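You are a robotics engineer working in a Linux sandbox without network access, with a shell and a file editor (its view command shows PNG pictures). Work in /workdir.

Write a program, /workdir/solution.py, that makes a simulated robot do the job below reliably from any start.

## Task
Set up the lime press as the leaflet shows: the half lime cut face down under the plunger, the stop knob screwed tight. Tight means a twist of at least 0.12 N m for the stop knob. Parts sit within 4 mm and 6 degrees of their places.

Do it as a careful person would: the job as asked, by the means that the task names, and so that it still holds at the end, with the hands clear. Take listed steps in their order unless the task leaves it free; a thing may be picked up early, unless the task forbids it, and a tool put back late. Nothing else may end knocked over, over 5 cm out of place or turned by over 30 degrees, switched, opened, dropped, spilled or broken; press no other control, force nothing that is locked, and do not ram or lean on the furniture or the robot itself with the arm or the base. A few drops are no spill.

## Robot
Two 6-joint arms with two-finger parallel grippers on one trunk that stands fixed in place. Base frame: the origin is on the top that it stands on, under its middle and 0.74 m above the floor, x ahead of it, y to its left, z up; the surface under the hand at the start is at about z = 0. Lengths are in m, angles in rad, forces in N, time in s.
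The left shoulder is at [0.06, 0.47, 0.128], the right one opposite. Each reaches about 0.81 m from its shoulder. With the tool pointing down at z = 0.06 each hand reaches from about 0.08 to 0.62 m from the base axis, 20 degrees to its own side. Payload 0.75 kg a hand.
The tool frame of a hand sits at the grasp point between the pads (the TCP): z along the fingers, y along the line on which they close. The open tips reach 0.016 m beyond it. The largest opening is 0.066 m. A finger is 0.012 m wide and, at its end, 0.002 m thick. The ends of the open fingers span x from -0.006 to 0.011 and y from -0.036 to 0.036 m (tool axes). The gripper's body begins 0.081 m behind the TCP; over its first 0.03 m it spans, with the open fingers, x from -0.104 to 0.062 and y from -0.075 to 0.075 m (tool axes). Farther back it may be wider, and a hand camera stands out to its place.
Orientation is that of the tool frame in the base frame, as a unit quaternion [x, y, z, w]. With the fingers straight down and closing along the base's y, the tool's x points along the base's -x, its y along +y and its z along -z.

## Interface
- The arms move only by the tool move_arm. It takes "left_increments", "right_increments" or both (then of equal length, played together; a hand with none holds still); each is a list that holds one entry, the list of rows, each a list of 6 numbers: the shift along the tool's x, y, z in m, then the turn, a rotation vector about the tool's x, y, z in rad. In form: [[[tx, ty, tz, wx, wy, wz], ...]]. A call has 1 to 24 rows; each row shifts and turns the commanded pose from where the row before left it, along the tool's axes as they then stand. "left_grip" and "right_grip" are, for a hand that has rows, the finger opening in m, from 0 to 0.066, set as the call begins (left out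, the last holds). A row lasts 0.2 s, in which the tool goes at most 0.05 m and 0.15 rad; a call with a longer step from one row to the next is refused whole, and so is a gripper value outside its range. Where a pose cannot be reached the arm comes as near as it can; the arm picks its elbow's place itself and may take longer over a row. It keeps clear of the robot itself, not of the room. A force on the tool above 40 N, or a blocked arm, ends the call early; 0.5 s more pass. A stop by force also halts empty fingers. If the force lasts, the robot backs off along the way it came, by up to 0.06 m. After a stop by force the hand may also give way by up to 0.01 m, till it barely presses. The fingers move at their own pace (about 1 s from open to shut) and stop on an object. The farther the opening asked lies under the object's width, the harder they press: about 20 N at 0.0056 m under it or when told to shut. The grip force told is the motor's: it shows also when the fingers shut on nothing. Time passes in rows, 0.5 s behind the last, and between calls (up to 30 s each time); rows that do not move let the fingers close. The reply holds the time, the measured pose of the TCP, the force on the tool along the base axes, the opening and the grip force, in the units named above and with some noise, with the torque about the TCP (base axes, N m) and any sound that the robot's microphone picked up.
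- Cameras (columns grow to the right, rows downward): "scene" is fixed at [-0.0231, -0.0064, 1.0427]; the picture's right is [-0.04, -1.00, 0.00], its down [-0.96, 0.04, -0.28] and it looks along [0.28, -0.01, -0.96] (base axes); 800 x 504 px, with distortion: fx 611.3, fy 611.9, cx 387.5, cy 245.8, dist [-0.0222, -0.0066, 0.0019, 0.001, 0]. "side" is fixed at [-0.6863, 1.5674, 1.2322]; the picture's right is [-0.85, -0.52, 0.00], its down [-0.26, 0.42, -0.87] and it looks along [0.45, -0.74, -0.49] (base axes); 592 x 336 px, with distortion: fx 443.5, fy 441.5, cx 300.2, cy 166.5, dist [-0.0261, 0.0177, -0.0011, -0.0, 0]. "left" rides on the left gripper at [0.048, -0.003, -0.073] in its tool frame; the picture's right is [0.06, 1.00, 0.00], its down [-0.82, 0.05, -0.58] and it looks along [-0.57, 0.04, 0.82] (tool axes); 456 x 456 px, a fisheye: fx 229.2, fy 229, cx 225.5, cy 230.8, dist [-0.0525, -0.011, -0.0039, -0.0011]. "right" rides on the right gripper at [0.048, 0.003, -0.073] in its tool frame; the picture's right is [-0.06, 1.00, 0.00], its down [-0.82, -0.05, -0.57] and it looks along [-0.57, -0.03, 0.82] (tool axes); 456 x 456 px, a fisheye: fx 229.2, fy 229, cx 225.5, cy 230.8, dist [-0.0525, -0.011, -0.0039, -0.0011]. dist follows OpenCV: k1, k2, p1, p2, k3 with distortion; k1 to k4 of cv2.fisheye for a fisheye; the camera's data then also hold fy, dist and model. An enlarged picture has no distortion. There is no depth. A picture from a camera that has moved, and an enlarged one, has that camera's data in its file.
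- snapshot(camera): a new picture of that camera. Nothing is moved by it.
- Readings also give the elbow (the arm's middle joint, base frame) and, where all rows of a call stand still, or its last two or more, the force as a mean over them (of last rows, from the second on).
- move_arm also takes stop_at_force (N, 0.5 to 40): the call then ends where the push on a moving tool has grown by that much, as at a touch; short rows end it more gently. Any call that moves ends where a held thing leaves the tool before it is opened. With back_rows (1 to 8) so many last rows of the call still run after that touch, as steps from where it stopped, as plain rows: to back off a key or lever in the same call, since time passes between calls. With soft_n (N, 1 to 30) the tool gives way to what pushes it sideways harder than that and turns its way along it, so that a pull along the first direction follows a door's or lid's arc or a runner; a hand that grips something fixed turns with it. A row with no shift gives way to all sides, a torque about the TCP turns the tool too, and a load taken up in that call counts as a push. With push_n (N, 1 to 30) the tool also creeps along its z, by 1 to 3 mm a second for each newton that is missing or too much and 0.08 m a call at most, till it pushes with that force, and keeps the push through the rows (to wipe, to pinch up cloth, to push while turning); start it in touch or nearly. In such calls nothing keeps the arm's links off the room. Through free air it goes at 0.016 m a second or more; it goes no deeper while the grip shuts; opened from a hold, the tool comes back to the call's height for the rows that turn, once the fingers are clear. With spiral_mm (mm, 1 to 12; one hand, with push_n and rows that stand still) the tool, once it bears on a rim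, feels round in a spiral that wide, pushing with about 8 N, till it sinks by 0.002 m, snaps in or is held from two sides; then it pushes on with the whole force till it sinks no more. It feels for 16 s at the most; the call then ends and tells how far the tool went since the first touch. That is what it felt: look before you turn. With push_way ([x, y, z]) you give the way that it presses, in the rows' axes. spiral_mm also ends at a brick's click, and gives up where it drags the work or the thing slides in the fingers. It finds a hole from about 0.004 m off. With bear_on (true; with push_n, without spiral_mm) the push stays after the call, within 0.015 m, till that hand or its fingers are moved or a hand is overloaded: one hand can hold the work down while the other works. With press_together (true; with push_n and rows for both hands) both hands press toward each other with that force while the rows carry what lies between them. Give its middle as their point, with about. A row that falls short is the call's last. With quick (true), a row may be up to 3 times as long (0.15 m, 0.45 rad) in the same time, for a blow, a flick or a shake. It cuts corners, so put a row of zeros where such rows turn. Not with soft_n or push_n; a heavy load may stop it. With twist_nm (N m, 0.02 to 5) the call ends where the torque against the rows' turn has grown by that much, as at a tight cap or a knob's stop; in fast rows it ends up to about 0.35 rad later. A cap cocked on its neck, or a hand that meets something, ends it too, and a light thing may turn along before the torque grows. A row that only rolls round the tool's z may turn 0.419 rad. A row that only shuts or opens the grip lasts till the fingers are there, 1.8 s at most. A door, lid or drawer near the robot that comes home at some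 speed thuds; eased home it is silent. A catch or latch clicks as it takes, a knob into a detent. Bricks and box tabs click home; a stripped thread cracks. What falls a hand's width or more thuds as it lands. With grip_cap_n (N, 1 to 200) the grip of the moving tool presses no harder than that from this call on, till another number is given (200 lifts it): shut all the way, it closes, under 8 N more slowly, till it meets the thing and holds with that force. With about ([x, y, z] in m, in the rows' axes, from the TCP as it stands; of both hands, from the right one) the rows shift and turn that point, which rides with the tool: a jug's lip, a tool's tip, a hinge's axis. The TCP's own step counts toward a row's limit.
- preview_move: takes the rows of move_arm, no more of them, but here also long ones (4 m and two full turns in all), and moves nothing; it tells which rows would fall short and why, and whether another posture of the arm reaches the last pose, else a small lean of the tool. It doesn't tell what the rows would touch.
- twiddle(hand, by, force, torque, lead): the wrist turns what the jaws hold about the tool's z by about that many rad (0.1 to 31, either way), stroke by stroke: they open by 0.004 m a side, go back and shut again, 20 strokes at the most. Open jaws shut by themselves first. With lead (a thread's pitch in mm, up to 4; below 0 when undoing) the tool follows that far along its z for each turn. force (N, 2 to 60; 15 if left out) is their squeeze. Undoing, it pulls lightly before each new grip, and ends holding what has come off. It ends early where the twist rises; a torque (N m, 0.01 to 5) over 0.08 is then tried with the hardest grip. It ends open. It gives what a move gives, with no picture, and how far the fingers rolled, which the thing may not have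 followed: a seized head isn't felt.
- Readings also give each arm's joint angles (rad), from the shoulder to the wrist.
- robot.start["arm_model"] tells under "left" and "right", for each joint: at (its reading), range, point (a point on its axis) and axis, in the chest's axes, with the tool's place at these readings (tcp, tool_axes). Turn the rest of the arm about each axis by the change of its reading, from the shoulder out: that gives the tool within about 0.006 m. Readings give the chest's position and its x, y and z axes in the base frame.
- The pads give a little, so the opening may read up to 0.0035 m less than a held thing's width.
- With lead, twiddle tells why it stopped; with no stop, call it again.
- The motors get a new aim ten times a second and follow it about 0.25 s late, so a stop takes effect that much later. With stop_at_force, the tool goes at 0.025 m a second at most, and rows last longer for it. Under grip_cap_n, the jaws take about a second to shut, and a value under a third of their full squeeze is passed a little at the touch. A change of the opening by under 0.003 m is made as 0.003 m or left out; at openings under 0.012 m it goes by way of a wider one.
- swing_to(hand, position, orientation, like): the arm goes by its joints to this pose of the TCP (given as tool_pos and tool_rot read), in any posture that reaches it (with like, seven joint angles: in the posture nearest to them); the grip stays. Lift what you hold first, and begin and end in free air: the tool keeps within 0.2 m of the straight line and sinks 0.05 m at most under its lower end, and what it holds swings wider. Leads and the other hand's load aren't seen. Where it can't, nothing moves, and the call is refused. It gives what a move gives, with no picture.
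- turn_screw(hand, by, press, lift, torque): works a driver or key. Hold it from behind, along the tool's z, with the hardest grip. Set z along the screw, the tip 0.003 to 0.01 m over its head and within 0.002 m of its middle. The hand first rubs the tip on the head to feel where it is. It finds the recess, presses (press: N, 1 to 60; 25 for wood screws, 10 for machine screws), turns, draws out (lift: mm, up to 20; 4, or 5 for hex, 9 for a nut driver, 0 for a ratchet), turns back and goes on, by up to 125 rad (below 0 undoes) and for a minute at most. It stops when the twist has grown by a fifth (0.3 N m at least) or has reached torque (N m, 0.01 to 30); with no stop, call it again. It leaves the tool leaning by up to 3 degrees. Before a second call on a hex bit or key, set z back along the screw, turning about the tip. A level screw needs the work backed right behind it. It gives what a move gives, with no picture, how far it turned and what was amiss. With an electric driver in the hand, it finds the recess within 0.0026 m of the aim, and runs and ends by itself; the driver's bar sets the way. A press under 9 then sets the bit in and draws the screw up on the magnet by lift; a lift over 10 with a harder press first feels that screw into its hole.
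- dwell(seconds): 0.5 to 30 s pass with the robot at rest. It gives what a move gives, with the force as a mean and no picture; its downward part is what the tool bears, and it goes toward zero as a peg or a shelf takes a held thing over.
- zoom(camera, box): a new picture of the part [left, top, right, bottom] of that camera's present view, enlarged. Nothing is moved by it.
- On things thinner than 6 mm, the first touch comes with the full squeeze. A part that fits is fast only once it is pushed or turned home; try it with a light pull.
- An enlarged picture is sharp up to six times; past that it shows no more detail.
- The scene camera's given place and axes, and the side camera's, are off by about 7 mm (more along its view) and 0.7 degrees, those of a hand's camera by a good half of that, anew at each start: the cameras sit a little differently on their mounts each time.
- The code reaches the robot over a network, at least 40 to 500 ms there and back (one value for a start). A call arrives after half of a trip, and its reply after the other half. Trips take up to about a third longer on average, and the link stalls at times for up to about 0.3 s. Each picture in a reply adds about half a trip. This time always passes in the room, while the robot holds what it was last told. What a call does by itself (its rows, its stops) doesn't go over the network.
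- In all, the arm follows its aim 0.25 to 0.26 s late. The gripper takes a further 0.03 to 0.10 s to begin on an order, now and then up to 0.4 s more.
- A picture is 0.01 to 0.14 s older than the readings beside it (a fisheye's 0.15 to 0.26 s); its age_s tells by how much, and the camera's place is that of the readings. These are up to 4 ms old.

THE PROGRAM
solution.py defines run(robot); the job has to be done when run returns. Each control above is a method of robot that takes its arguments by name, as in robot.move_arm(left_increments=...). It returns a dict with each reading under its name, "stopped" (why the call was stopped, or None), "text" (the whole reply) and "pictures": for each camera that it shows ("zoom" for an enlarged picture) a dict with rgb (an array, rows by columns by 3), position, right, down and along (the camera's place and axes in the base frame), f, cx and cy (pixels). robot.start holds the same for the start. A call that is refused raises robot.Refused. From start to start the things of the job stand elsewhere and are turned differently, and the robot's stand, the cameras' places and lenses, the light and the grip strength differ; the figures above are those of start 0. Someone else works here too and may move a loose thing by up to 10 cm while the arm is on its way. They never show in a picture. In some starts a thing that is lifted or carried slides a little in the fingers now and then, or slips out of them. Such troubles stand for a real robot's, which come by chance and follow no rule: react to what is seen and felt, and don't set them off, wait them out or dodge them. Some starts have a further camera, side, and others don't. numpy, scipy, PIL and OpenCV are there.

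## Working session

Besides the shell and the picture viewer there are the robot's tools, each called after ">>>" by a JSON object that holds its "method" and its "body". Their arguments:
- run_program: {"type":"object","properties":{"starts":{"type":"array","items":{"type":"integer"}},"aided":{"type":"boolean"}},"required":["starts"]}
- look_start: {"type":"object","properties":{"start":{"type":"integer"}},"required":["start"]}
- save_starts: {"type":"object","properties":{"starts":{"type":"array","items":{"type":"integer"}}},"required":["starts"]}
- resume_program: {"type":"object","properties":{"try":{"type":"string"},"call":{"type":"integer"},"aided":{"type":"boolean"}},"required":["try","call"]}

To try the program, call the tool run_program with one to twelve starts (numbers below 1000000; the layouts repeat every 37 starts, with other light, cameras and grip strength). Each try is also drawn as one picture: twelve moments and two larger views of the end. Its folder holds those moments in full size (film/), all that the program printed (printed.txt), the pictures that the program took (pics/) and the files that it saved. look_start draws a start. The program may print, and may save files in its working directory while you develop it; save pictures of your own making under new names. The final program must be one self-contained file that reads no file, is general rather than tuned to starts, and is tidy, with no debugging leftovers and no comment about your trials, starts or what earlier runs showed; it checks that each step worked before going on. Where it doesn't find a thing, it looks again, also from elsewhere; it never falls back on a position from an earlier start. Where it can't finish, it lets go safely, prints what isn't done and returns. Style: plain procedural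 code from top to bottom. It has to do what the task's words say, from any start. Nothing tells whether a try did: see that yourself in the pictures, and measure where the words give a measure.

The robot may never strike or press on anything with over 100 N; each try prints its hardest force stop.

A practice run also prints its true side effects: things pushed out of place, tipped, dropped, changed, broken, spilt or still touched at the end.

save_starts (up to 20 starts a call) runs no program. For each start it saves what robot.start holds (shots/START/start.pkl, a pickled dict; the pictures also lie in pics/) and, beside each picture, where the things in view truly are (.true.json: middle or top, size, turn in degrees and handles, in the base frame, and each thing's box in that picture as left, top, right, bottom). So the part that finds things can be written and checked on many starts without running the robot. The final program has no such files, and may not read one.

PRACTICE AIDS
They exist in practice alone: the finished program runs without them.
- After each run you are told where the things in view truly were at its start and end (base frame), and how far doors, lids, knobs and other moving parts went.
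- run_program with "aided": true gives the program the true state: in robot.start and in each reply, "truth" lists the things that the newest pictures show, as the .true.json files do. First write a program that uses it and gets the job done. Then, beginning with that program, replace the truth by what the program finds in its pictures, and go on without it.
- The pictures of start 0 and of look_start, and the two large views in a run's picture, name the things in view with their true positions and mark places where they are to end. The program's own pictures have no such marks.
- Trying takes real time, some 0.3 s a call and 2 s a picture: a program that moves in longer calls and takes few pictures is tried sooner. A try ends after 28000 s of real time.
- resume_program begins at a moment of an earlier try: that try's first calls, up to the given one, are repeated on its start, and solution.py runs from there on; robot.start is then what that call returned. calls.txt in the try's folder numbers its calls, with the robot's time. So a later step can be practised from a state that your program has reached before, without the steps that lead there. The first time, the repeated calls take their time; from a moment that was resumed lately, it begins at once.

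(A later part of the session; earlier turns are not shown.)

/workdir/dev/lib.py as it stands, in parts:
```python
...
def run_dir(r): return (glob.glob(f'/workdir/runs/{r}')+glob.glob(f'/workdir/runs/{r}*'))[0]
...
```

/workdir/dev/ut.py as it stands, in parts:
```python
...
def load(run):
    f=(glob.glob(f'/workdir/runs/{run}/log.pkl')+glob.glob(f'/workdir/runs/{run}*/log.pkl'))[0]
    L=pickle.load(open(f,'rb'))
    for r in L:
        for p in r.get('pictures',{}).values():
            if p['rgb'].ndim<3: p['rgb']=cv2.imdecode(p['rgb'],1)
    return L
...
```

```bash
cd /workdir/dev; ./L 026_start1 | sed -n 1,14p;  ./L 026_start1 200 300 | grep -vE "set_fingers|settle" | head -32
```

```text
  44.9 CHECKPOINT glass 26
  62.6 c32 pick glass False  (3s)
  62.6 c32 set_in_place glass False  (3s)
 151.2 c74 is_seated glass True miss [-0.4 -0.7 -0.3] tilt 0.4 
 151.2 CHECKPOINT collar 74
 217.5 c105 is_seated collar True miss [0.2 0.1 0. ] tilt 0.2 
 217.5 CHECKPOINT strainer 105
 259.6 c121 pick strainer False  (4s)
 259.6 c121 set_in_place strainer False  (4s)
 339.7 c156 is_seated strainer True miss [0.2 1.2 0.1] tilt 0.7 
 339.7 CHECKPOINT lime 156
 339.7 c156 is_seated lime False miss [   1.2 -214.   -88.7] tilt 0.0 
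 379.9 c177 set_in_place lime False  (6s)
 396.5 c185 is_seated lime False miss [   0.4 -216.1  -88.7] tilt 0.0 
 204.1 c95 travel True miss [1.7 -1.7 1.2] [0.8 0.3 -0.6] at [281.6 62.9 121.3] F [0.5, 0.9, 3.4] 
 204.1 #47 c96 fit collar share 0.74 n 345 step [0.3 -0.1 -0.1] [-0.1 -0.2 0. ] | vs truth [-9.4 2.4 -0. ] tilt 1.0/1.0
 204.1 c96 look_at_held True tip in part [-0.2 -2.9 18. ] tilt 40.3 roll 0.1 
 204.1 #48 c96 fit base share 0.69 n 506 step [0.2 -1.3 0.4] [-0.1 -0.1 -0.1] | vs truth [-9.2 2.4 -0.1] tilt 0.1/0.0
 204.1 #49 c96 fit glass share 0.90 n 160 step [-0. -0.1 0.1] [-0. -0. 0.] | vs truth [-9. 3.5 -0.7] tilt 0.4/0.0
 208.6 #50 c99 fit collar share 0.75 n 349 step [0. -0. 0.] [-0. -0. 0.] | vs truth [-9.2 3.1 -0.2] tilt 0.7/1.0
 208.6 c99 look_at_held True tip in part [-0.2 -2.9 18. ] tilt 40.3 roll 0.1 
 208.6 #51 c99 fit base share 0.68 n 499 step [-0.3 0.2 -0.4] [-0. -0. 0.1] | vs truth [-9.6 3.4 -0.9] tilt 0.0/0.0
 208.6 #52 c99 fit glass share 0.81 n 160 step [0. 0.1 -0.3] [-0.1 -0.1 0. ] | vs truth [-9.1 3.7 -1. ] tilt 0.5/0.0
 208.6 c99 bring collar 
 217.5 #53 c105 fit base share 0.76 n 382 step [-0. -0.1 0.1] [-0. -0.1 -0.1] | vs truth [-9.6 3.1 -0.4] tilt 0.1/0.0
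 217.5 #54 c105 fit collar share 0.75 n 392 step [0.3 0.1 -0. ] [-0.2 0.1 0. ] | vs truth [-9. 2.7 -0.8] tilt 0.2/0.0
 217.5 c105 see_in_place collar True 
 217.5 c105 is_seated collar True miss [0.2 0.1 0. ] tilt 0.2 
 217.5 c105 set_in_place collar True (8s)
 217.5 CHECKPOINT strainer 105
 217.5 c105 is_seated strainer False miss [-81.2 -332.5 -75. ] tilt 0.0 
 219.6 c106 best_grip strainer cost 2.69 tilt 10 az -48 
 232.3 c108 travel True miss [-0.5 2.2 -10.4] [-0.4 0.8 0.6] at [208.4 -273. 135.4] F [-0.3, 0.4, 3.9] 
 232.3 #56 c109 fit strainer share 0.80 n 157 step [1.5 -0. -0.1] [-0.1 -0. 0. ] | vs truth [-6.3 2.1 -0.1] tilt 0.1/0.0
 232.3 c109 best_grip strainer cost 2.67 tilt 10 az -48 
 236.6 c110 travel True miss [0.3 3.1 -6.5] [0.4 -0. 0.2] at [209.5 -273.9 76.5] F [0.3, 0.4, 2.8] 
 236.6 #58 c111 fit strainer share 0.80 n 223 step [0.2 0.1 -0.3] [-0. 0. -0.] | vs truth [-5.8 2.2 -0.3] tilt 0.0/0.0
 259.6 c121 pick strainer False (4s)
 259.6 c121 set_in_place strainer False (4s)
 271.9 c124 travel True miss [-0.6 -3.6 -0.1] [1.2 -0.1 0.7] at [284.4 -22.6 247. ] F [-4.8, -8.7, -5.3] 
 271.9 #59 c125 fit base share 0.80 n 302 step [1. 2.5 -0.2] [0.3 -0.2 0.1] | vs truth [-8.6 5.2 -0.7] tilt 0.3/0.0
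 278.7 c127 travel True miss [-1. -1.2 -11.2] [-0.7 0.4 -0.4] at [301. -428.8 391.2] F [4.1, 1.3, 4.1] 
 279.6 #60 c130 fit scene strainer share 0.85 n 398 step [3.2 -2.9 0.2] [-6.7 -11.1 -0.1] | vs truth [-6.5 1.1 -0.4] tilt 13.0/4.0
 279.6 c130 find True 
 279.6 c130 take_stock strainer True 
 279.6 c130 is_seated strainer False miss [-108.1 -322.6 -80.5] tilt 12.8 
```

```bash
cd /workdir/dev; ./L 026_start2 | head -32; echo; ./L 026_start3
```

```text
  50.6 CHECKPOINT glass 25
 116.1 c51 is_seated glass True miss [ 0.7 -0.4 -0.1] tilt 1.0 
 116.1 CHECKPOINT collar 51
 202.3 c85 is_seated collar True miss [-0.8 -0.2 -0.5] tilt 0.4 
 202.3 CHECKPOINT strainer 85
 240.8 STOPPED move_arm stopped in row 7 (right hand): the held thing left the tool
 243.5 c98 glide False miss [ 1.  -0.4  8.5] [-0.2 -0.1  0.1] at [ 453.7 -260.6   61.6] F [-1.5, -1.0, 0.1] 
 250.2 c101 pick strainer False  (6s)
 250.2 c101 set_in_place strainer False  (6s)
 338.1 c137 is_seated strainer True miss [-0.7 -0.  -0.6] tilt 0.5 
 338.1 CHECKPOINT lime 137
 417.6 c173 see_in_place lime False  
 417.6 c173 set_in_place lime False  (9s)
 507.6 c214 is_seated lime False miss [4.4 1.2 0.9] tilt 0.2 
 507.6 c214 set_in_place lime False  (8s)
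 524.9 c220 find False  
 533.4 c223 is_seated lime True miss [ 0.8 -2.7 -1.6] tilt 0.4 
 533.4 CHECKPOINT bar 223
 633.1 c261 set_in_place bar False  (11s)
 682.8 STOPPED move_arm stopped in row 9 (right hand): the held thing left the tool
 685.7 c282 glide False miss [ 0.8  0.7 -0. ] [ 0.2 -0.3 -0.1] at [ 476.2 -398.    94.1] F [-0.1, -0.6, -1.1] 
 690.6 c284 pick bar False  (4s)
 690.6 c284 set_in_place bar False  (4s)
 779.2 c319 is_seated bar False miss [-1.  -0.8 -6.3] tilt 3.7 
 779.2 c319 set_in_place bar False  (8s)
 794.2 c324 find False  
 802.9 c327 is_seated bar False miss [ 0.4 -3.6 -8.4] tilt 1.8 
 866.2 c356 see_in_place bar False  
 866.2 c356 set_in_place bar False  (7s)
 882.0 c361 find False  
 890.7 c364 is_seated bar False miss [ 0.5 -3.3 -8.3] tilt 1.7 
 951.5 c393 see_in_place bar False  

  41.6 CHECKPOINT glass 24
  90.7 c49 is_seated glass True miss [-0.5 -0.8 -0.4] tilt 0.3 
  90.7 CHECKPOINT collar 49
  90.7 c49 is_seated collar False miss [   1.5 -396.4  -60.1] tilt 0.1 
 155.7 c76 is_seated collar True miss [-0.5 -1.  -0. ] tilt 0.3 
 155.7 CHECKPOINT strainer 76
 207.1 STOPPED move_arm stopped in row 18 (right hand): the force on the tool passed its limit at 40 N 
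 211.2 c94 travel False miss [-42.3  31.2 -57.1] [-3.2  3.8  5. ] at [367.7   7.7 191.3] F [-5.1, -6.2, 3.4] 
 240.9 c103 set_in_place strainer False  (7s)
 311.9 c127 travel False miss [-50.   32.9  -0.2] [1.2 0.7 8.3] at [375.1   5.4 133.5] F [0.5, -21.1, 1.7] 
 333.2 c131 travel False miss [-10.7 -21.5   7.7] [-1.7 -0.3 -8.1] at [ 250.5 -397.6   54.4] F [0.1, 0.5, 3.9] 
 344.4 c136 set_in_place strainer False  (6s)
 385.2 c151 pick strainer False  (4s)
 385.2 c151 set_in_place strainer False  (4s)
 472.6 c189 is_seated strainer True miss [0.8 0.6 0.8] tilt 0.4 
 472.6 CHECKPOINT lime 189
 529.3 c218 is_seated lime True miss [0.1 0.2 0.9] tilt 1.4 
 529.3 CHECKPOINT bar 218
 580.6 c243 is_seated bar True miss [ 0.3 -0.  -0.3] tilt 0.8 
 580.6 CHECKPOINT knob 243
 641.3 c279 is_seated knob True miss [-0.2  0.2 -0.7] tilt 0.3 
 641.3 CHECKPOINT screw 279
 641.3 c279 screwing_plan  left 13 
1187.9 STOPPED move_arm stopped in row 14 (left hand): the torque grew by the amount asked
1231.4 c540 wring left  0.183 q5 0.93 lag 0.047 tool [415.8  51.4 191.6] 
```

```bash
cd /workdir/dev; ./L 026_start1 236.7 260 . | cut -c1-140; ./L 026_start1 340 380 "glide|settle|travel|fit right lime|set_f|bring" | cut -c1-140 | head -24; cat > k1.py <<'E'
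from lib import *
M=pickle.load(open(run_dir('026_start1')+'/moves.pkl','rb'))
for m in M:
    if m['aim'] is not None and m['n']<125 and len(m['commands'])>8: print(m['n'],len(m['commands']),'q',m['q1'].round(2).tolist(),'trim',m['trim']*1e3,'lag',(m['commands'][-1]-m['q1'])*1e3, 'minq2 %.2f'%m['commands'][:,2].min())
E
python3 k1.py
```

```text
 240.6 c113 settle False miss [0.9 3. -5.2] [0.6 0. 0.5] at [209.4 -273.7 75.2] F [-0.5, -1.6, 0.7] 
 242.8 c114 glide True miss [0.6 4.7 -6.8] [0.4 0. 0.7] at [209.6 -275.4 47.8] F [-1.2, 0.1, 2.9] 
 244.9 c115 glide True miss [0.3 3.8 -7. ] [0.7 -0.1 0.5] at [209.9 -274.4 42. ] F [0.0, -1.0, 2.6] 
 248.5 c117 settle False miss [0. 3.4 -7.2] [0.6 -0. 0.6] at [210.2 -274. 42.2] F [-0.2, 0.4, 4.3] 
 253.9 c118 set_fingers 0.0 -> 0.0 F 23.5 
 257.4 c120 set_fingers 67.0 -> 66.0 F 0.1 
 259.6 c121 glide True miss [0.2 1.7 -6.7] [0.5 -0.2 0.4] at [209.2 -277.4 81.8] F [-0.2, 1.7, -5.0] 
 259.6 c121 pick strainer False (4s)
 259.6 c121 set_in_place strainer False (4s)
 341.9 c157 set_fingers 65.0 -> 66.0 F 0.1 
 350.4 c159 travel True miss [0.8 0.8 -0.6] [-0.4 0.1 -0.2] at [288.7 -152.4 120.1] F [4.5, 6.6, -0.6] 
 350.4 #77 c160 fit lime share 0.92 n 45 step [1.7 0. -0.2] [-0. -0. 0.] | vs truth [-6.4 3.6 -0.7] tilt 0.0/0.0
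 350.4 #78 c161 fit lime share 0.88 n 123 step [-0.3 0.7 1. ] [0.1 -0. 0. ] | vs truth [-6.8 4.3 0.4] tilt 0.1/0.0
 354.7 c162 travel True miss [0.9 0.2 -1.2] [-0. 0.2 0.1] at [290.1 -151.1 65.7] F [0.4, -0.1, 3.3] 
 354.7 #80 c163 fit lime share 0.96 n 69 step [0.2 -0.7 0.1] [0. 0. 0.] | vs truth [-6.4 3.5 -0.4] tilt 0.0/0.0
 354.7 #81 c164 fit lime share 0.78 n 149 step [-0.2 0.3 1.3] [0.1 0.1 0. ] | vs truth [-6.5 3.8 0.8] tilt 0.1/0.0
 354.7 c164 settle True miss [1.2 -0.2 -0.9] [-0. 0.2 0.1] at [290.2 -151.1 65.4] F [0.4, -0.1, 3.3] 
 357.2 c165 glide True miss [0. -0.1 0.8] [0. 0.1 -0.2] at [291.4 -151.2 34.7] F [-0.2, -0.3, 3.1] 
 358.6 c166 glide True miss [-1. 0.3 -1.1] [-0. 0. -0.1] at [292.5 -151.6 30.6] F [0.1, 0.0, 2.9] 
 360.3 c167 settle True miss [-0.1 -0.9 0.7] [0.1 -0. 0.1] at [291.6 -150.4 28.8] F [0.4, 0.5, 3.5] 
 364.9 c169 set_fingers 0.0 -> 42.4 F 3.8 
 367.3 c170 glide True miss [0.5 0.8 0.8] [0.1 -0.2 0.4] at [291. -151.2 63. ] F [1.8, 1.0, -5.4] 
 367.3 #82 c171 fit lime share 0.75 n 73 step [0.4 -0.3 1.2] [0. -0.1 0. ] | vs truth [-6.3 3.5 0.9] tilt 0.1/0.0
 367.3 #83 c172 fit lime share 0.56 n 111 step [-0.3 0.1 0.9] [-0. -0.2 0. ] | vs truth [-6.6 3.7 1.8] tilt 0.2/0.0
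 367.3 #84 c172 fit lime share 0.70 n 112 step [0.4 0.2 0.7] [-0.1 -6.1 0. ] | vs truth [-7.3 3.7 1.5] tilt 6.1/0.0
 367.3 c172 bring lime 
 370.5 c173 travel True miss [-1. 0.8 -0.9] [-0.1 0.3 -0.1] at [293.6 -152. 63. ] F [-4.0, -4.8, -0.8] 
 373.7 c174 glide True miss [0.7 -0.8 -0. ] [-0.2 -0.1 -0. ] at [291.9 -150.4 33.6] F [0.5, -0.5, 2.1] 
 375.1 c175 glide True miss [0.5 0.1 -0.7] [0.2 -0.3 0. ] at [292.1 -151.3 28.3] F [-0.1, -0.3, 6.2] 
 377.5 c176 set_fingers 54.0 -> 53.6 F 0.1 
 379.9 c177 glide True miss [-0. 0.3 -0.7] [0.4 -0.2 0.1] at [292.1 -151.4 64. ] F [0.4, 1.5, -5.1] 
1 17 q [-0.11, -0.4, 1.46, -0.05, 1.87, 0.12] trim [ 0.   5.3  3.   0.8 -2.8 -0.7] lag [-28.7   3.6 -23.4  21.3   8.4 -15.9] minq2 0.69
15 22 q [1.15, 0.16, 1.19, 0.01, 1.54, -0.01] trim [ 0.   8.6  3.5  0.8 -1.6  2.6] lag [  2.3   1.3 -24.1  -2.4   2.5   4.3] minq2 1.17
17 24 q [0.77, 0.33, 1.33, 0.5, 1.27, -1.25] trim [-0.9  3.5 -6.  -0.4  4.1  2. ] lag [ -2.4  -0.2 -11.6   8.1   3.    3.5] minq2 1.19
20 35 q [1.3, 0.02, 1.73, -0.23, 0.89, 0.51] trim [ 0.5  0.9 -9.9  4.1  6.1  4.8] lag [  2.4 -23.6  -6.1  -2.8  -0.6   7.2] minq2 1.33
27 43 q [0.74, -0.24, 2.26, -0.41, 1.65, 2.52] trim [-0.6 -1.7 -7.3  0.7  4.2  4.7] lag [ 0.  -6.9 -5.5 -4.5  5.6  3.9] minq2 1.74
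32 57 q [1.05, 0.34, 1.08, 0.1, 1.47, -0.36] trim [ 0.4  4.5 -5.4 -2.7  5.1 -0.5] lag [  1.9  -3.9 -17.1   6.3  -1.6  -2. ] minq2 1.06
36 24 q [0.13, -0.4, 1.46, 0.05, 1.86, -0.12] trim [-1.  -1.4 -3.8  2.2  2.4  0.2] lag [ -5.7 -10.6  -2.3   1.2  -1.3  -0.7] minq2 1.09
42 49 q [0.38, -0.3, 2.33, -0.32, 1.7, 2.64] trim [-1.8  0.9 -2.8  2.9 -3.  -2.2] lag [-0.  -3.1 -1.6 -5.3  0.   2.5] minq2 1.48
56 61 q [1.37, 0.77, 0.96, -0.69, 1.34, 1.53] trim [  7.8  20.   20.   -4.  -20.   20. ] lag [  7.5   5.1  37.7  -9.3 -35.1  30. ] minq2 0.57
76 50 q [0.39, 0.06, 1.89, -0.27, 1.36, 2.16] trim [  9.8   4.4  20.   -1.5 -20.   20. ] lag [  7.9  21.6  37.3  -9.9 -46.6  24. ] minq2 0.76
92 50 q [1.38, 0.73, 0.96, -0.7, 1.36, 1.51] trim [  8.2  20.   20.   -8.6 -20.   17.1] lag [  6.1   9.   33.9  -4.8 -33.8  32.6] minq2 0.80
106 47 q [1.04, -0.3, 2.21, -0.16, 1.26, 1.96] trim [  8.2   0.9  20.   -2.6 -20.   20. ] lag [  4.9  26.4  33.5   1.2 -51.   10. ] minq2 0.70
121 48 q [1.05, 0.35, 1.05, 0.1, 1.5, -0.35] trim [ 11.5  20.   20.   -3.3 -20.   15.4] lag [  6.7 -10.2  56.2  12.  -54.2  -7.8] minq2 1.10
```

```bash
cd /workdir/dev && wc -l p*.py x_debug.py && cat p01_geom.py p02_arm.py
```

```text
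   77 p01_geom.py
   52 p02_arm.py
  262 p03_fit.py
   43 p04_shapes.py
  109 p05_belief.py
   88 p06_move.py
   91 p07_room.py
  225 p08_see.py
   79 p09_travel.py
   61 p10_survey.py
  225 p11_handle.py
  107 p12_knob.py
   37 p13_run.py
   31 plan0.py
   90 x_debug.py
 1577 total
import numpy as np
import cv2
from scipy.spatial.transform import Rotation

MM = 0.001
DEG = np.pi / 180
UP = np.array([0.0, 0.0, 1.0])


# ---------------------------------------------------------------- poses

def unit(v):
    return v / np.maximum(np.linalg.norm(v, axis=-1, keepdims=True), 1e-12)


def rot_y(a):
    return np.array([[np.cos(a), 0, np.sin(a)], [0, 1, 0], [-np.sin(a), 0, np.cos(a)]])


def rot_z(a):
    return np.array([[np.cos(a), -np.sin(a), 0], [np.sin(a), np.cos(a), 0], [0, 0, 1]])


def rot_of(vector):
    return cv2.Rodrigues(np.array(vector, float))[0]


def vector_of(rot):
    return Rotation.from_matrix(rot).as_rotvec()


def pose_of(point=(0, 0, 0), rot=np.eye(3)):
    pose = np.eye(4)
    pose[:3, :3] = rot
    pose[:3, 3] = point
    return pose


def inverse(pose):
    return pose_of(-pose[:3, :3].T @ pose[:3, 3], pose[:3, :3].T)


def carry(pose, points):
    return np.asarray(points, float) @ pose[:3, :3].T + pose[:3, 3]


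def nudged(pose, step):
    """The pose shifted by step[:3] and turned about its own origin by step[3:], in the outer axes."""
    return pose_of(pose[:3, 3] + step[:3], rot_of(step[3:]) @ pose[:3, :3])


def shifted(pose, shift):
    return pose_of(pose[:3, 3] + shift, pose[:3, :3])


def gap(goal, pose):
    """The step that nudges pose onto goal."""
    return np.r_[goal[:3, 3] - pose[:3, 3], vector_of(goal[:3, :3] @ pose[:3, :3].T)]


def angle_between(a, b):
    return np.arccos(np.clip(unit(a) @ unit(b), -1, 1))


def turn_onto(a, b):
    """The least rotation that takes direction a to direction b."""
    return rot_of(unit(np.cross(a, b)) * angle_between(a, b))


def heading(v):
    return np.arctan2(v[1], v[0])


def wrapped(a):
    return (a + np.pi) % (2 * np.pi) - np.pi




# ---------------------------------------------------------------- the arms' geometry

SHOULDER = {"left": np.array([0.06, 0.47, 0.128]), "right": np.array([0.06, -0.47, 0.128])}
READ_SIGNS = {"left": np.array([-1, 1, 1, -1, 1, -1]), "right": np.ones(6)}
UPPER_ARM = np.array([0.0595, 0, 0.3])
FOREARM = 0.3
HAND_LENGTH = 0.1998
STRETCH = 0.6005
JOINT_LOW = np.array([-2.0, -1.6, 0.55, -2.6, 0.3, -2.95])
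JOINT_HIGH = np.array([2.0, 1.15, 2.75, 2.6, 2.15, 2.95])


def links_at(hand, q):
    """The elbow, the wrist, the six joint axes and the tool's pose."""
    upper = rot_z(q[0]) @ rot_y(q[1])
    fore = upper @ rot_y(q[2])
    rolled = fore @ rot_z(q[3])
    rot = rolled @ rot_y(q[4]) @ rot_z(q[5])
    elbow = SHOULDER[hand] + upper @ UPPER_ARM
    wrist = elbow + FOREARM * fore[:, 2]
    axes = np.array([UP, upper[:, 1], upper[:, 1], fore[:, 2], rolled[:, 1], rot[:, 2]])
    return elbow, wrist, axes, pose_of(wrist + HAND_LENGTH * rot[:, 2], rot)


def tool_at(hand, q):
    return links_at(hand, q)[3]


def jacobian(hand, q):
    elbow, wrist, axes, tool = links_at(hand, q)
    pivots = np.array([SHOULDER[hand], SHOULDER[hand], elbow, wrist, wrist, wrist])
    return np.c_[np.cross(axes, tool[:3, 3] - pivots), axes].T


def joints_at(hand, tool):
    """The joint angles for a tool pose, elbow up; out of reach, those of the nearly stretched arm."""
    span = tool[:3, 3] - HAND_LENGTH * tool[:3, 2] - SHOULDER[hand]
    upper, bend = np.linalg.norm(UPPER_ARM), np.arctan2(UPPER_ARM[0], UPPER_ARM[2])
    far = min(np.linalg.norm(span), STRETCH)
    at_shoulder = np.arccos(np.clip((upper**2 + far**2 - FOREARM**2) / (2 * upper * far), -1, 1))
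    at_elbow = np.arccos(np.clip((upper**2 + FOREARM**2 - far**2) / (2 * upper * FOREARM), -1, 1))
    swing, lean, fold = heading(span), angle_between(span, UP) - at_shoulder - bend, np.pi - at_elbow + bend
    rest = (rot_z(swing) @ rot_y(lean + fold)).T @ tool[:3, :3]
    return np.array([swing, lean, fold, heading(rest[:, 2]), np.arccos(np.clip(rest[2, 2], -1, 1)),
                     np.arctan2(rest[2, 1], -rest[2, 0])])


def pointing(azimuth, tilt):
    """The tool's axes with the fingers leaning from straight down toward the azimuth, the camera under them."""
    return rot_z(azimuth) @ rot_y(np.pi - tilt)
```

```bash
cd /workdir/dev && cat p03_fit.py p04_shapes.py
```

```text
# ---------------------------------------------------------------- outlines

def turned(profile, soft=(), x=0.0):
    """A solid of revolution. The profile (radius, height in mm) runs up the outside; soft corners show no crease."""
    corners = np.array(profile, float) * MM
    raster = np.zeros((800, 160), np.uint8)
    cv2.fillPoly(raster, [np.round(corners / (0.25 * MM) * 16 + [0, 64]).astype(np.int32)], 1, shift=4)
    raster = cv2.erode(raster, np.ones((3, 3), np.uint8), borderType=cv2.BORDER_REPLICATE)
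    sharp = np.array([i not in soft for i in range(len(corners))])
    return {"corners": corners, "sharp": sharp, "at": np.array([x * MM, 0, 0]), "raster": raster > 0}


def slab(half_x, half_y, bottom, top, rounding):
    """A box with rounded edges, in mm."""
    return {"at": np.array([0, 0, (bottom + top) / 2]) * MM, "rounding": rounding * MM,
            "half": (np.array([half_x, half_y, (top - bottom) / 2]) - rounding) * MM}


def inside(piece, points):
    p = points - piece["at"]
    if "half" in piece:
        return np.linalg.norm(np.maximum(np.abs(p) - piece["half"], 0), axis=-1) < piece["rounding"] - 0.25 * MM
    col = np.clip(np.hypot(p[..., 0], p[..., 1]) / (0.25 * MM) + 0.5, 0, 159).astype(int)
    row = np.clip(p[..., 2] / (0.25 * MM) + 4.5, 0, 799).astype(int)
    return piece["raster"][row, col]


def along_line(a, b, spacing):
    count = max(1, int(np.linalg.norm(b - a) / spacing))
    share = (np.arange(count)[:, None] + 0.5) / count
    return a + share * (b - a), np.tile(unit(b - a), (count, 1))


def turned_outline(piece, eye, spacing):
    corners, found = piece["corners"], []
    sides = np.diff(corners, axis=0)
    normals = unit(np.c_[sides[:, 1], -sides[:, 0]])
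    reach, bearing = np.hypot(eye[0], eye[1]), heading(eye)
    for i, (radius, height) in enumerate(corners):
        if radius == 0:
            continue
        count = max(12, int(2 * np.pi * radius / spacing))
        turn = bearing + (np.arange(count) + 0.5) * 2 * np.pi / count
        toward = np.c_[reach * np.cos(turn - bearing) - radius, np.full(count, eye[2] - height)]
        before, after = toward @ normals[i - 1] > 0, toward @ normals[i % len(normals)] > 0
        turn = turn[(before | after) if piece["sharp"][i] else (before != after)]
        found.append((np.c_[radius * np.cos(turn), radius * np.sin(turn), np.full(len(turn), height)],
                      np.c_[-np.sin(turn), np.cos(turn), np.zeros(len(turn))]))
    for (r0, z0), (r1, z1), (out, up) in zip(corners, corners[1:], normals):
        cosine = (out * r0 - up * (eye[2] - z0)) / (out * reach) if out > 0.05 else 2
        for turn in (bearing + np.arccos(cosine) * np.array([-1, 1]) if abs(cosine) < 1 else ()):
            way = np.array([np.cos(turn), np.sin(turn), 0])
            found.append(along_line(r0 * way + z0 * UP, r1 * way + z1 * UP, spacing))
    return found


def slab_outline(piece, eye, spacing):
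    found = []
    for axis in range(3):
        way = np.eye(3)[axis]
        for signs in ((1, 1), (1, -1), (-1, 1), (-1, -1)):
            middle = np.insert(np.array(signs, float), axis, 0) * piece["half"]
            for normal in (unit(np.cross(way, eye - middle)) * s for s in (1, -1)):
                if np.all(normal * middle >= 0):
                    centre, half = middle + normal * piece["rounding"], way * piece["half"]
                    found.append(along_line(centre - half, centre + half, spacing))
    return found


def outline(shape, eye, spacing):
    """Points and tangents of the edges of a shape that face the eye (all in the shape's frame)."""
    found = [(np.zeros((0, 3)),) * 2] + [along_line(a, b, spacing) for a, b in shape.get("lines", ())]
    for piece in shape.get("pieces", ()):
        edges = (slab_outline if "half" in piece else turned_outline)(piece, eye - piece["at"], spacing)
        found += [(points + piece["at"], tangents) for points, tangents in edges]
    return [np.concatenate(column) for column in zip(*found)]


def hidden(points, eye, blockers):
    """Which points lie behind one of the blockers, each a shape with its pose."""
    steps = np.r_[0.7, 1.2, 2, 3, np.arange(4.5, 60, 2), np.arange(60, 170, 4)] * MM
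    rays = points[:, None] + unit(eye - points)[:, None] * steps[:, None]
    behind = np.zeros(len(points), bool)
    for shape, pose in blockers:
        local = carry(inverse(pose), rays)
        for piece in () if shape.get("clear") else shape.get("pieces", ()):
            behind |= inside(piece, local).any(axis=1)
    return behind


# ---------------------------------------------------------------- pictures

def camera_pose(picture):
    axes = np.column_stack([picture["right"], picture["down"], picture["along"]])
    return pose_of(picture["position"], Rotation.from_matrix(axes).as_matrix())


def view_of(picture, pose):
    """A picture with the pose of its camera, and its brightness and two colour contrasts."""
    view = dict(picture, pose=pose, blockers=[])
    red, green, blue = cv2.GaussianBlur(picture["rgb"].astype(np.float32), (0, 0), 0.9).transpose(2, 0, 1)
    view["tones"] = np.dstack([(red + green + blue) / 3 + 25, 2.0 * (green - red), 1.0 * (green - blue)])
    view["open"] = np.ones(red.shape, np.uint8)
    if picture.get("model") == "fisheye":
        rows, cols = np.indices(red.shape)
        view["open"][np.hypot(cols - picture["cx"], rows - picture["cy"]) > 0.47 * red.shape[1]] = 0
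    return view


def project(view, points):
    p = carry(inverse(view["pose"]), points)
    x, y, z = p[..., 0], p[..., 1], p[..., 2]
    k = view.get("dist")
    if view.get("model") == "fisheye":
        radius = np.maximum(np.hypot(x, y), 1e-9)
        a = np.arctan2(radius, z)
        scale = a * (1 + k[0] * a**2 + k[1] * a**4 + k[2] * a**6 + k[3] * a**8) / radius
        x, y = x * scale, y * scale
    else:
        x, y = x / np.maximum(z, 1e-4), y / np.maximum(z, 1e-4)
        if k is not None:
            rr = np.minimum(x * x + y * y, 2.0)
            scale = 1 + k[0] * rr + k[1] * rr**2 + k[4] * rr**3
            x, y = (x * scale + 2 * k[2] * x * y + k[3] * (rr + 2 * x * x),
                    y * scale + 2 * k[3] * x * y + k[2] * (rr + 2 * y * y))
    return np.stack([view["cx"] + view["f"] * x, view["cy"] + view.get("fy", view["f"]) * y], axis=-1)


def sampled(image, pixels):
    pixels = pixels.astype(np.float32)
    return cv2.remap(image, pixels[..., 0], pixels[..., 1], cv2.INTER_LINEAR, borderMode=cv2.BORDER_REPLICATE)


def in_sight(view, pixels):
    rows, cols = view["open"].shape
    col, row = np.moveaxis(np.round(np.clip(pixels, -1, 5000)).astype(int), -1, 0)
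    within = (col >= 3) & (col < cols - 3) & (row >= 3) & (row < rows - 3)
    return within & (view["open"][np.clip(row, 0, rows - 1), np.clip(col, 0, cols - 1)] > 0)


def cover(view, points, margin=1.0 * MM):
    """Marks the part of a view behind the hull of these points as hidden."""
    local = carry(inverse(view["pose"]), points)
    points = points[local[:, 2] > 5 * MM]
    if len(points) > 2:
        hull = cv2.convexHull(np.clip(project(view, points), -20000, 20000).astype(np.int32))
        cv2.fillConvexPoly(view["open"], hull, 0)
        width = 2 * margin * view["f"] / np.linalg.norm(local, axis=1).mean()
        cv2.polylines(view["open"], [hull], True, 0, max(1, int(width)))


# ---------------------------------------------------------------- fitting a shape to edges

def trace(view, shape, pose):
    """The shape's edges in a view: pixels, normals, and how a nudge of the pose moves each along its normal."""
    eye = carry(inverse(pose), view["pose"][:3, 3])
    spacing = max(1.0 * MM, 4 * np.linalg.norm(eye) / view["f"])
    points, tangents = outline(shape, eye, spacing)
    points, tangents = carry(pose, points), tangents @ pose[:3, :3].T
    shown = ~hidden(points, view["pose"][:3, 3], [(shape, pose)] + view["blockers"])
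    points, tangents = points[shown], tangents[shown]
    pixels = project(view, points)
    slopes = np.stack([project(view, points + 1e-5 * way) - pixels for way in np.eye(3)], axis=-1) / 1e-5
    along = np.einsum("nij,nj->ni", slopes, tangents)
    keep = in_sight(view, pixels) & (np.linalg.norm(along, axis=1) > 0.25 * np.linalg.norm(slopes, axis=(1, 2)))
    normals = unit(along[keep])[:, ::-1] * [1, -1]
    shift = np.einsum("ni,nij->nj", normals, slopes[keep])
    return pixels[keep], normals, np.c_[shift, np.cross(points[keep] - pose[:3, 3], shift)]


def crossings(view, pixels, normals, reach, faint):
    """Offsets and strengths (0 to 1) of the picture's edges along each normal."""
    offsets = np.arange(-reach - 2, reach + 3)
    line = pixels[:, None] + offsets[:, None] * normals[:, None]
    side = normals[:, None, ::-1] * [1, -1]
    tones = sum(sampled(view["tones"], line + s * side) for s in (-2, -1, 0, 1, 2)) / 5
    slope = np.linalg.norm(tones[:, 2:] - tones[:, :-2], axis=2) / 2
    before, here, after = slope[:, :-2], slope[:, 1:-1], slope[:, 2:]
    peak = (here > before) & (here >= after)
    places = offsets[2:-2] + np.where(peak, 0.5 * (after - before) / np.maximum(2 * here - before - after, 1e-9), 0)
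    return places, peak * here**3 / (here**3 + (faint * tones[:, 2:-2, 0])**3)


def edge_maps(view, shrink, faint):
    """Edge strength for eight directions in a shrunk picture."""
    tones = cv2.resize(view["tones"], None, fx=1 / shrink, fy=1 / shrink, interpolation=cv2.INTER_AREA)
    tones = cv2.GaussianBlur(tones, (0, 0), 0.7)
    gx, gy = cv2.Sobel(tones, -1, 1, 0, scale=1 / 8), cv2.Sobel(tones, -1, 0, 1, scale=1 / 8)
    whole = np.sum(gx * gx + gy * gy, axis=2) + 1e-9
    maps = []
    for a in np.arange(8) * np.pi / 8:
        part = np.sum((gx * np.cos(a) + gy * np.sin(a))**2, axis=2)
        strength = ((part / whole)**3 * part / (part + (faint * tones[..., 0])**2)).astype(np.float32)
        maps.append(cv2.GaussianBlur(strength, (0, 0), 0.8) - 0.7 * cv2.GaussianBlur(strength, (0, 0), 4))
    return np.array(maps)


def first_guesses(view, shape, expected, doubt, tries):
    """Poses drawn from the doubt, each shifted across the line of sight to where its outline best covers edges."""
    pixels = trace(view, shape, expected)[0]
    if len(pixels) < 12:
        return []
    across = view["pose"][:3, :2]
    slopes = (project(view, expected[:3, 3] + 1e-4 * across.T) - project(view, expected[:3, 3])).T / 1e-4
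    shrink = max(1.0, np.ptp(pixels, axis=0).max() / 70)
    spread = np.sqrt(np.linalg.eigvalsh(slopes @ across.T @ doubt[:3, :3] @ across @ slopes.T)[-1])
    steps = int(min(2.5 * spread / shrink + 2, 45))
    maps = np.pad(edge_maps(view, shrink, 2 * shape.get("faint", 0.015)), [(0, 0)] + [(steps + 2, steps + 2)] * 2)
    draws = np.random.default_rng(0).multivariate_normal(np.zeros(6), doubt, tries)
    draws[0] = 0
    draws[:, :3] -= 0.6 * draws[:, :3] @ across @ across.T
    found = []
    for seed in (nudged(expected, draw) for draw in draws):
        spots, normals, _ = trace(view, shape, seed)
        ways = np.round(np.arctan2(normals[:, 1], normals[:, 0]) / (np.pi / 8)).astype(int) % 8
        score = np.zeros((2 * steps + 1, 2 * steps + 1), np.float32)
        for way, (col, row) in zip(ways, np.round((spots + 0.5) / shrink + 1.5).astype(int)):
            score += maps[way, row:row + 2 * steps + 1, col:col + 2 * steps + 1]
        peaks = np.argwhere(score == cv2.dilate(score, np.ones((5, 5))))
        for row, col in peaks[np.argsort(-score[tuple(peaks.T)])[:2]]:
            shift = across @ np.linalg.solve(slopes, np.array([col - steps, row - steps]) * shrink)
            found.append((score[row, col] / max(len(spots), len(pixels)), shifted(seed, shift)))
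    return [pose for _, pose in sorted(found, key=lambda pair: -pair[0])[:2 + tries // 6]]


def refine(views, shape, pose, expected, trust, widths):
    """Pulls the outline onto the edges, narrowing the band it looks in. Gives the pose, the share of the
    outline that lies on edges and the information matrix of the pose."""
    share, information = 0.0, trust
    for width in widths:
        bands = []
        for view in views:
            pixels, normals, slopes = trace(view, shape, pose)
            if len(pixels):
                bands.append((slopes, *crossings(view, pixels, normals, int(3 * width + 2), shape.get("faint", 0.015))))
        if sum(len(band[0]) for band in bands) < 12:
            return pose, 0.0, trust
        slopes, places, strengths = (np.concatenate(column) for column in zip(*bands))
        step, pull = np.zeros(6), gap(expected, pose)
        for _ in range(6):
            weights = strengths * np.exp(-0.5 * ((places - (slopes @ step)[:, None]) / width)**2)
            total = weights.sum(axis=1)
            aims = (weights * places).sum(axis=1) / (total + 1e-9)
            belief = total / (total + 0.15) / (10 * width**2)
            information = trust + slopes.T @ (slopes * belief[:, None])
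            step = np.linalg.solve(information, slopes.T @ (belief * aims) + trust @ pull)
        pose, share = nudged(pose, step), weights.max(axis=1).mean()
    return pose, share, information


def doubt_of(shift, turn):
    """The covariance of a pose from the spreads (one number or three each) of its place and its turn."""
    return np.diag(np.r_[np.broadcast_to(shift, 3), np.broadcast_to(turn, 3)]**2)


def fit(views, shape, expected, doubt, tries=0):
    """The best fit of a shape near the expected pose, searched for from so many seeds in the first view."""
    trust = np.linalg.inv(doubt)
    starts = [expected] + (first_guesses(views[0], shape, expected, doubt, tries) if tries else [])
    rough = [refine(views, shape, start, expected, trust, (5, 3, 2, 1.4)) for start in starts]
    marks = [share - 0.002 * gap(expected, pose) @ trust @ gap(expected, pose) for pose, share, _ in rough]
    return refine(views, shape, rough[np.argmax(marks)][0], expected, trust, (1.2, 1.0))


# ---------------------------------------------------------------- the parts (mm, from the middle of the underside)

POST_X = 65.2 * MM
POST = [(0, 16.5), (8.8, 16.5), (8.8, 22.6), (5, 22.6)]
SLEEVE = [(5.9, 0), (12, 0), (12, 29.4), (5.9, 29.4), (5.9, 0)]
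DOME = [(22.3 * np.cos(a), 2.5 + 22.8 * np.sin(a)) for a in np.arange(0, 90, 10) * DEG]
SHAPES = {
    "base": {"pieces": [
        slab(87.5, 57.5, 0.4, 16.5, 3.2),
        turned([(0, 15.5), (32.2, 15.5), (32.2, 16.5), (32.2, 23.7), (28.2, 23.7), (26.2, 21.6), (26.2, 16.5),
                (0, 16.5)], soft=(1,)),
        turned(POST + [(5, 176), (2.5, 180), (0, 180)], soft=(3, 4), x=-65.2),
        turned(POST + [(5, 170), (3.8, 172), (2.95, 172), (2.95, 181.4), (2, 183), (0, 183)], soft=(3, 4, 6, 7),
               x=65.2)]},
    "glass": {"clear": True, "faint": 0.006,
              "pieces": [turned([(0, 0), (25.3, 0), (26, 60), (23, 60), (22.1, 6.3), (0, 6.3)])]},
    "collar": {"pieces": [turned([(12, 0), (19.6, 0), (22.7, 3.8), (22.7, 7), (29, 7), (29, 22), (25.4, 22),
                                  (24.5, 21), (24.5, 12), (12, 3), (12, 0)], soft=(2, 3))]},
    "strainer": {"pieces": [turned([(0, 0), (20.5, 0), (24.3, 3.8), (24.3, 7.2), (29, 7.2), (29, 18), (25.9, 18),
                                    (25.9, 13.2), (0, 13.2)], soft=(2, 3))]},
    "lime": {"pieces": [turned([(0, 0), (22.3, 0)] + DOME + [(0, 25.3)], soft=range(2, 13))]},
    "bar": {"pieces": [
        slab(56.7, 10.7, 16.2, 29.3, 2), turned(SLEEVE, x=65), turned(SLEEVE, x=-65),
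        turned([(0, 0), (22, 0), (22, 8.1), (19.1, 12.2), (10, 18), (10, 41), (19.8, 46), (19.8, 57), (17.5, 60),
                (0, 64)], soft=range(2, 10))]},
    "knob": {"pieces": [turned([(0, 0), (9, 0), (9, 14), (12.9, 14), (13.87, 15), (13.87, 25), (11.2, 27.5), (0, 27.9)],
                               soft=range(3, 8))]},
    "board": {"pieces": [slab(130, 110, 0, 10, 1)]},
}
POST_TIPS = [{"pieces": [turned([(5, 10)] + top, soft=range(7))], "faint": 0.01} for top in (
    [(5, 20), (3.8, 22), (2.95, 22), (2.95, 31.4), (2, 33), (0, 33)], [(5, 26), (2.5, 30), (0, 30)])]

FINGER_EDGES = np.array([[(4.5, -0.6, 16), (-4.6, 0.5, 16)], [(-2.5, 0.1, 14.2), (-23.9, 6, -45)],
                         [(8.5, 2.5, 14.8), (14.6, 14.9, -15)]]) * MM
FINGER_HULL = np.array([(7, -0.8, 16.5), (-6, 0.5, 16.5), (-2, 0, 16), (8.5, 2, 16.5), (-28, 7, -56), (30, 5, -56),
                        (22, 27, -44), (38, 10, -55), (38, 60, -55), (-28, 45, -70)]) * MM


def at_fingers(points, width):
    """Points of one finger, given from its pad, for both fingers at this opening (tool frame)."""
    return [(points + [0, width / 2, 0]) * [1, side, 1] for side in (1, -1)]
```

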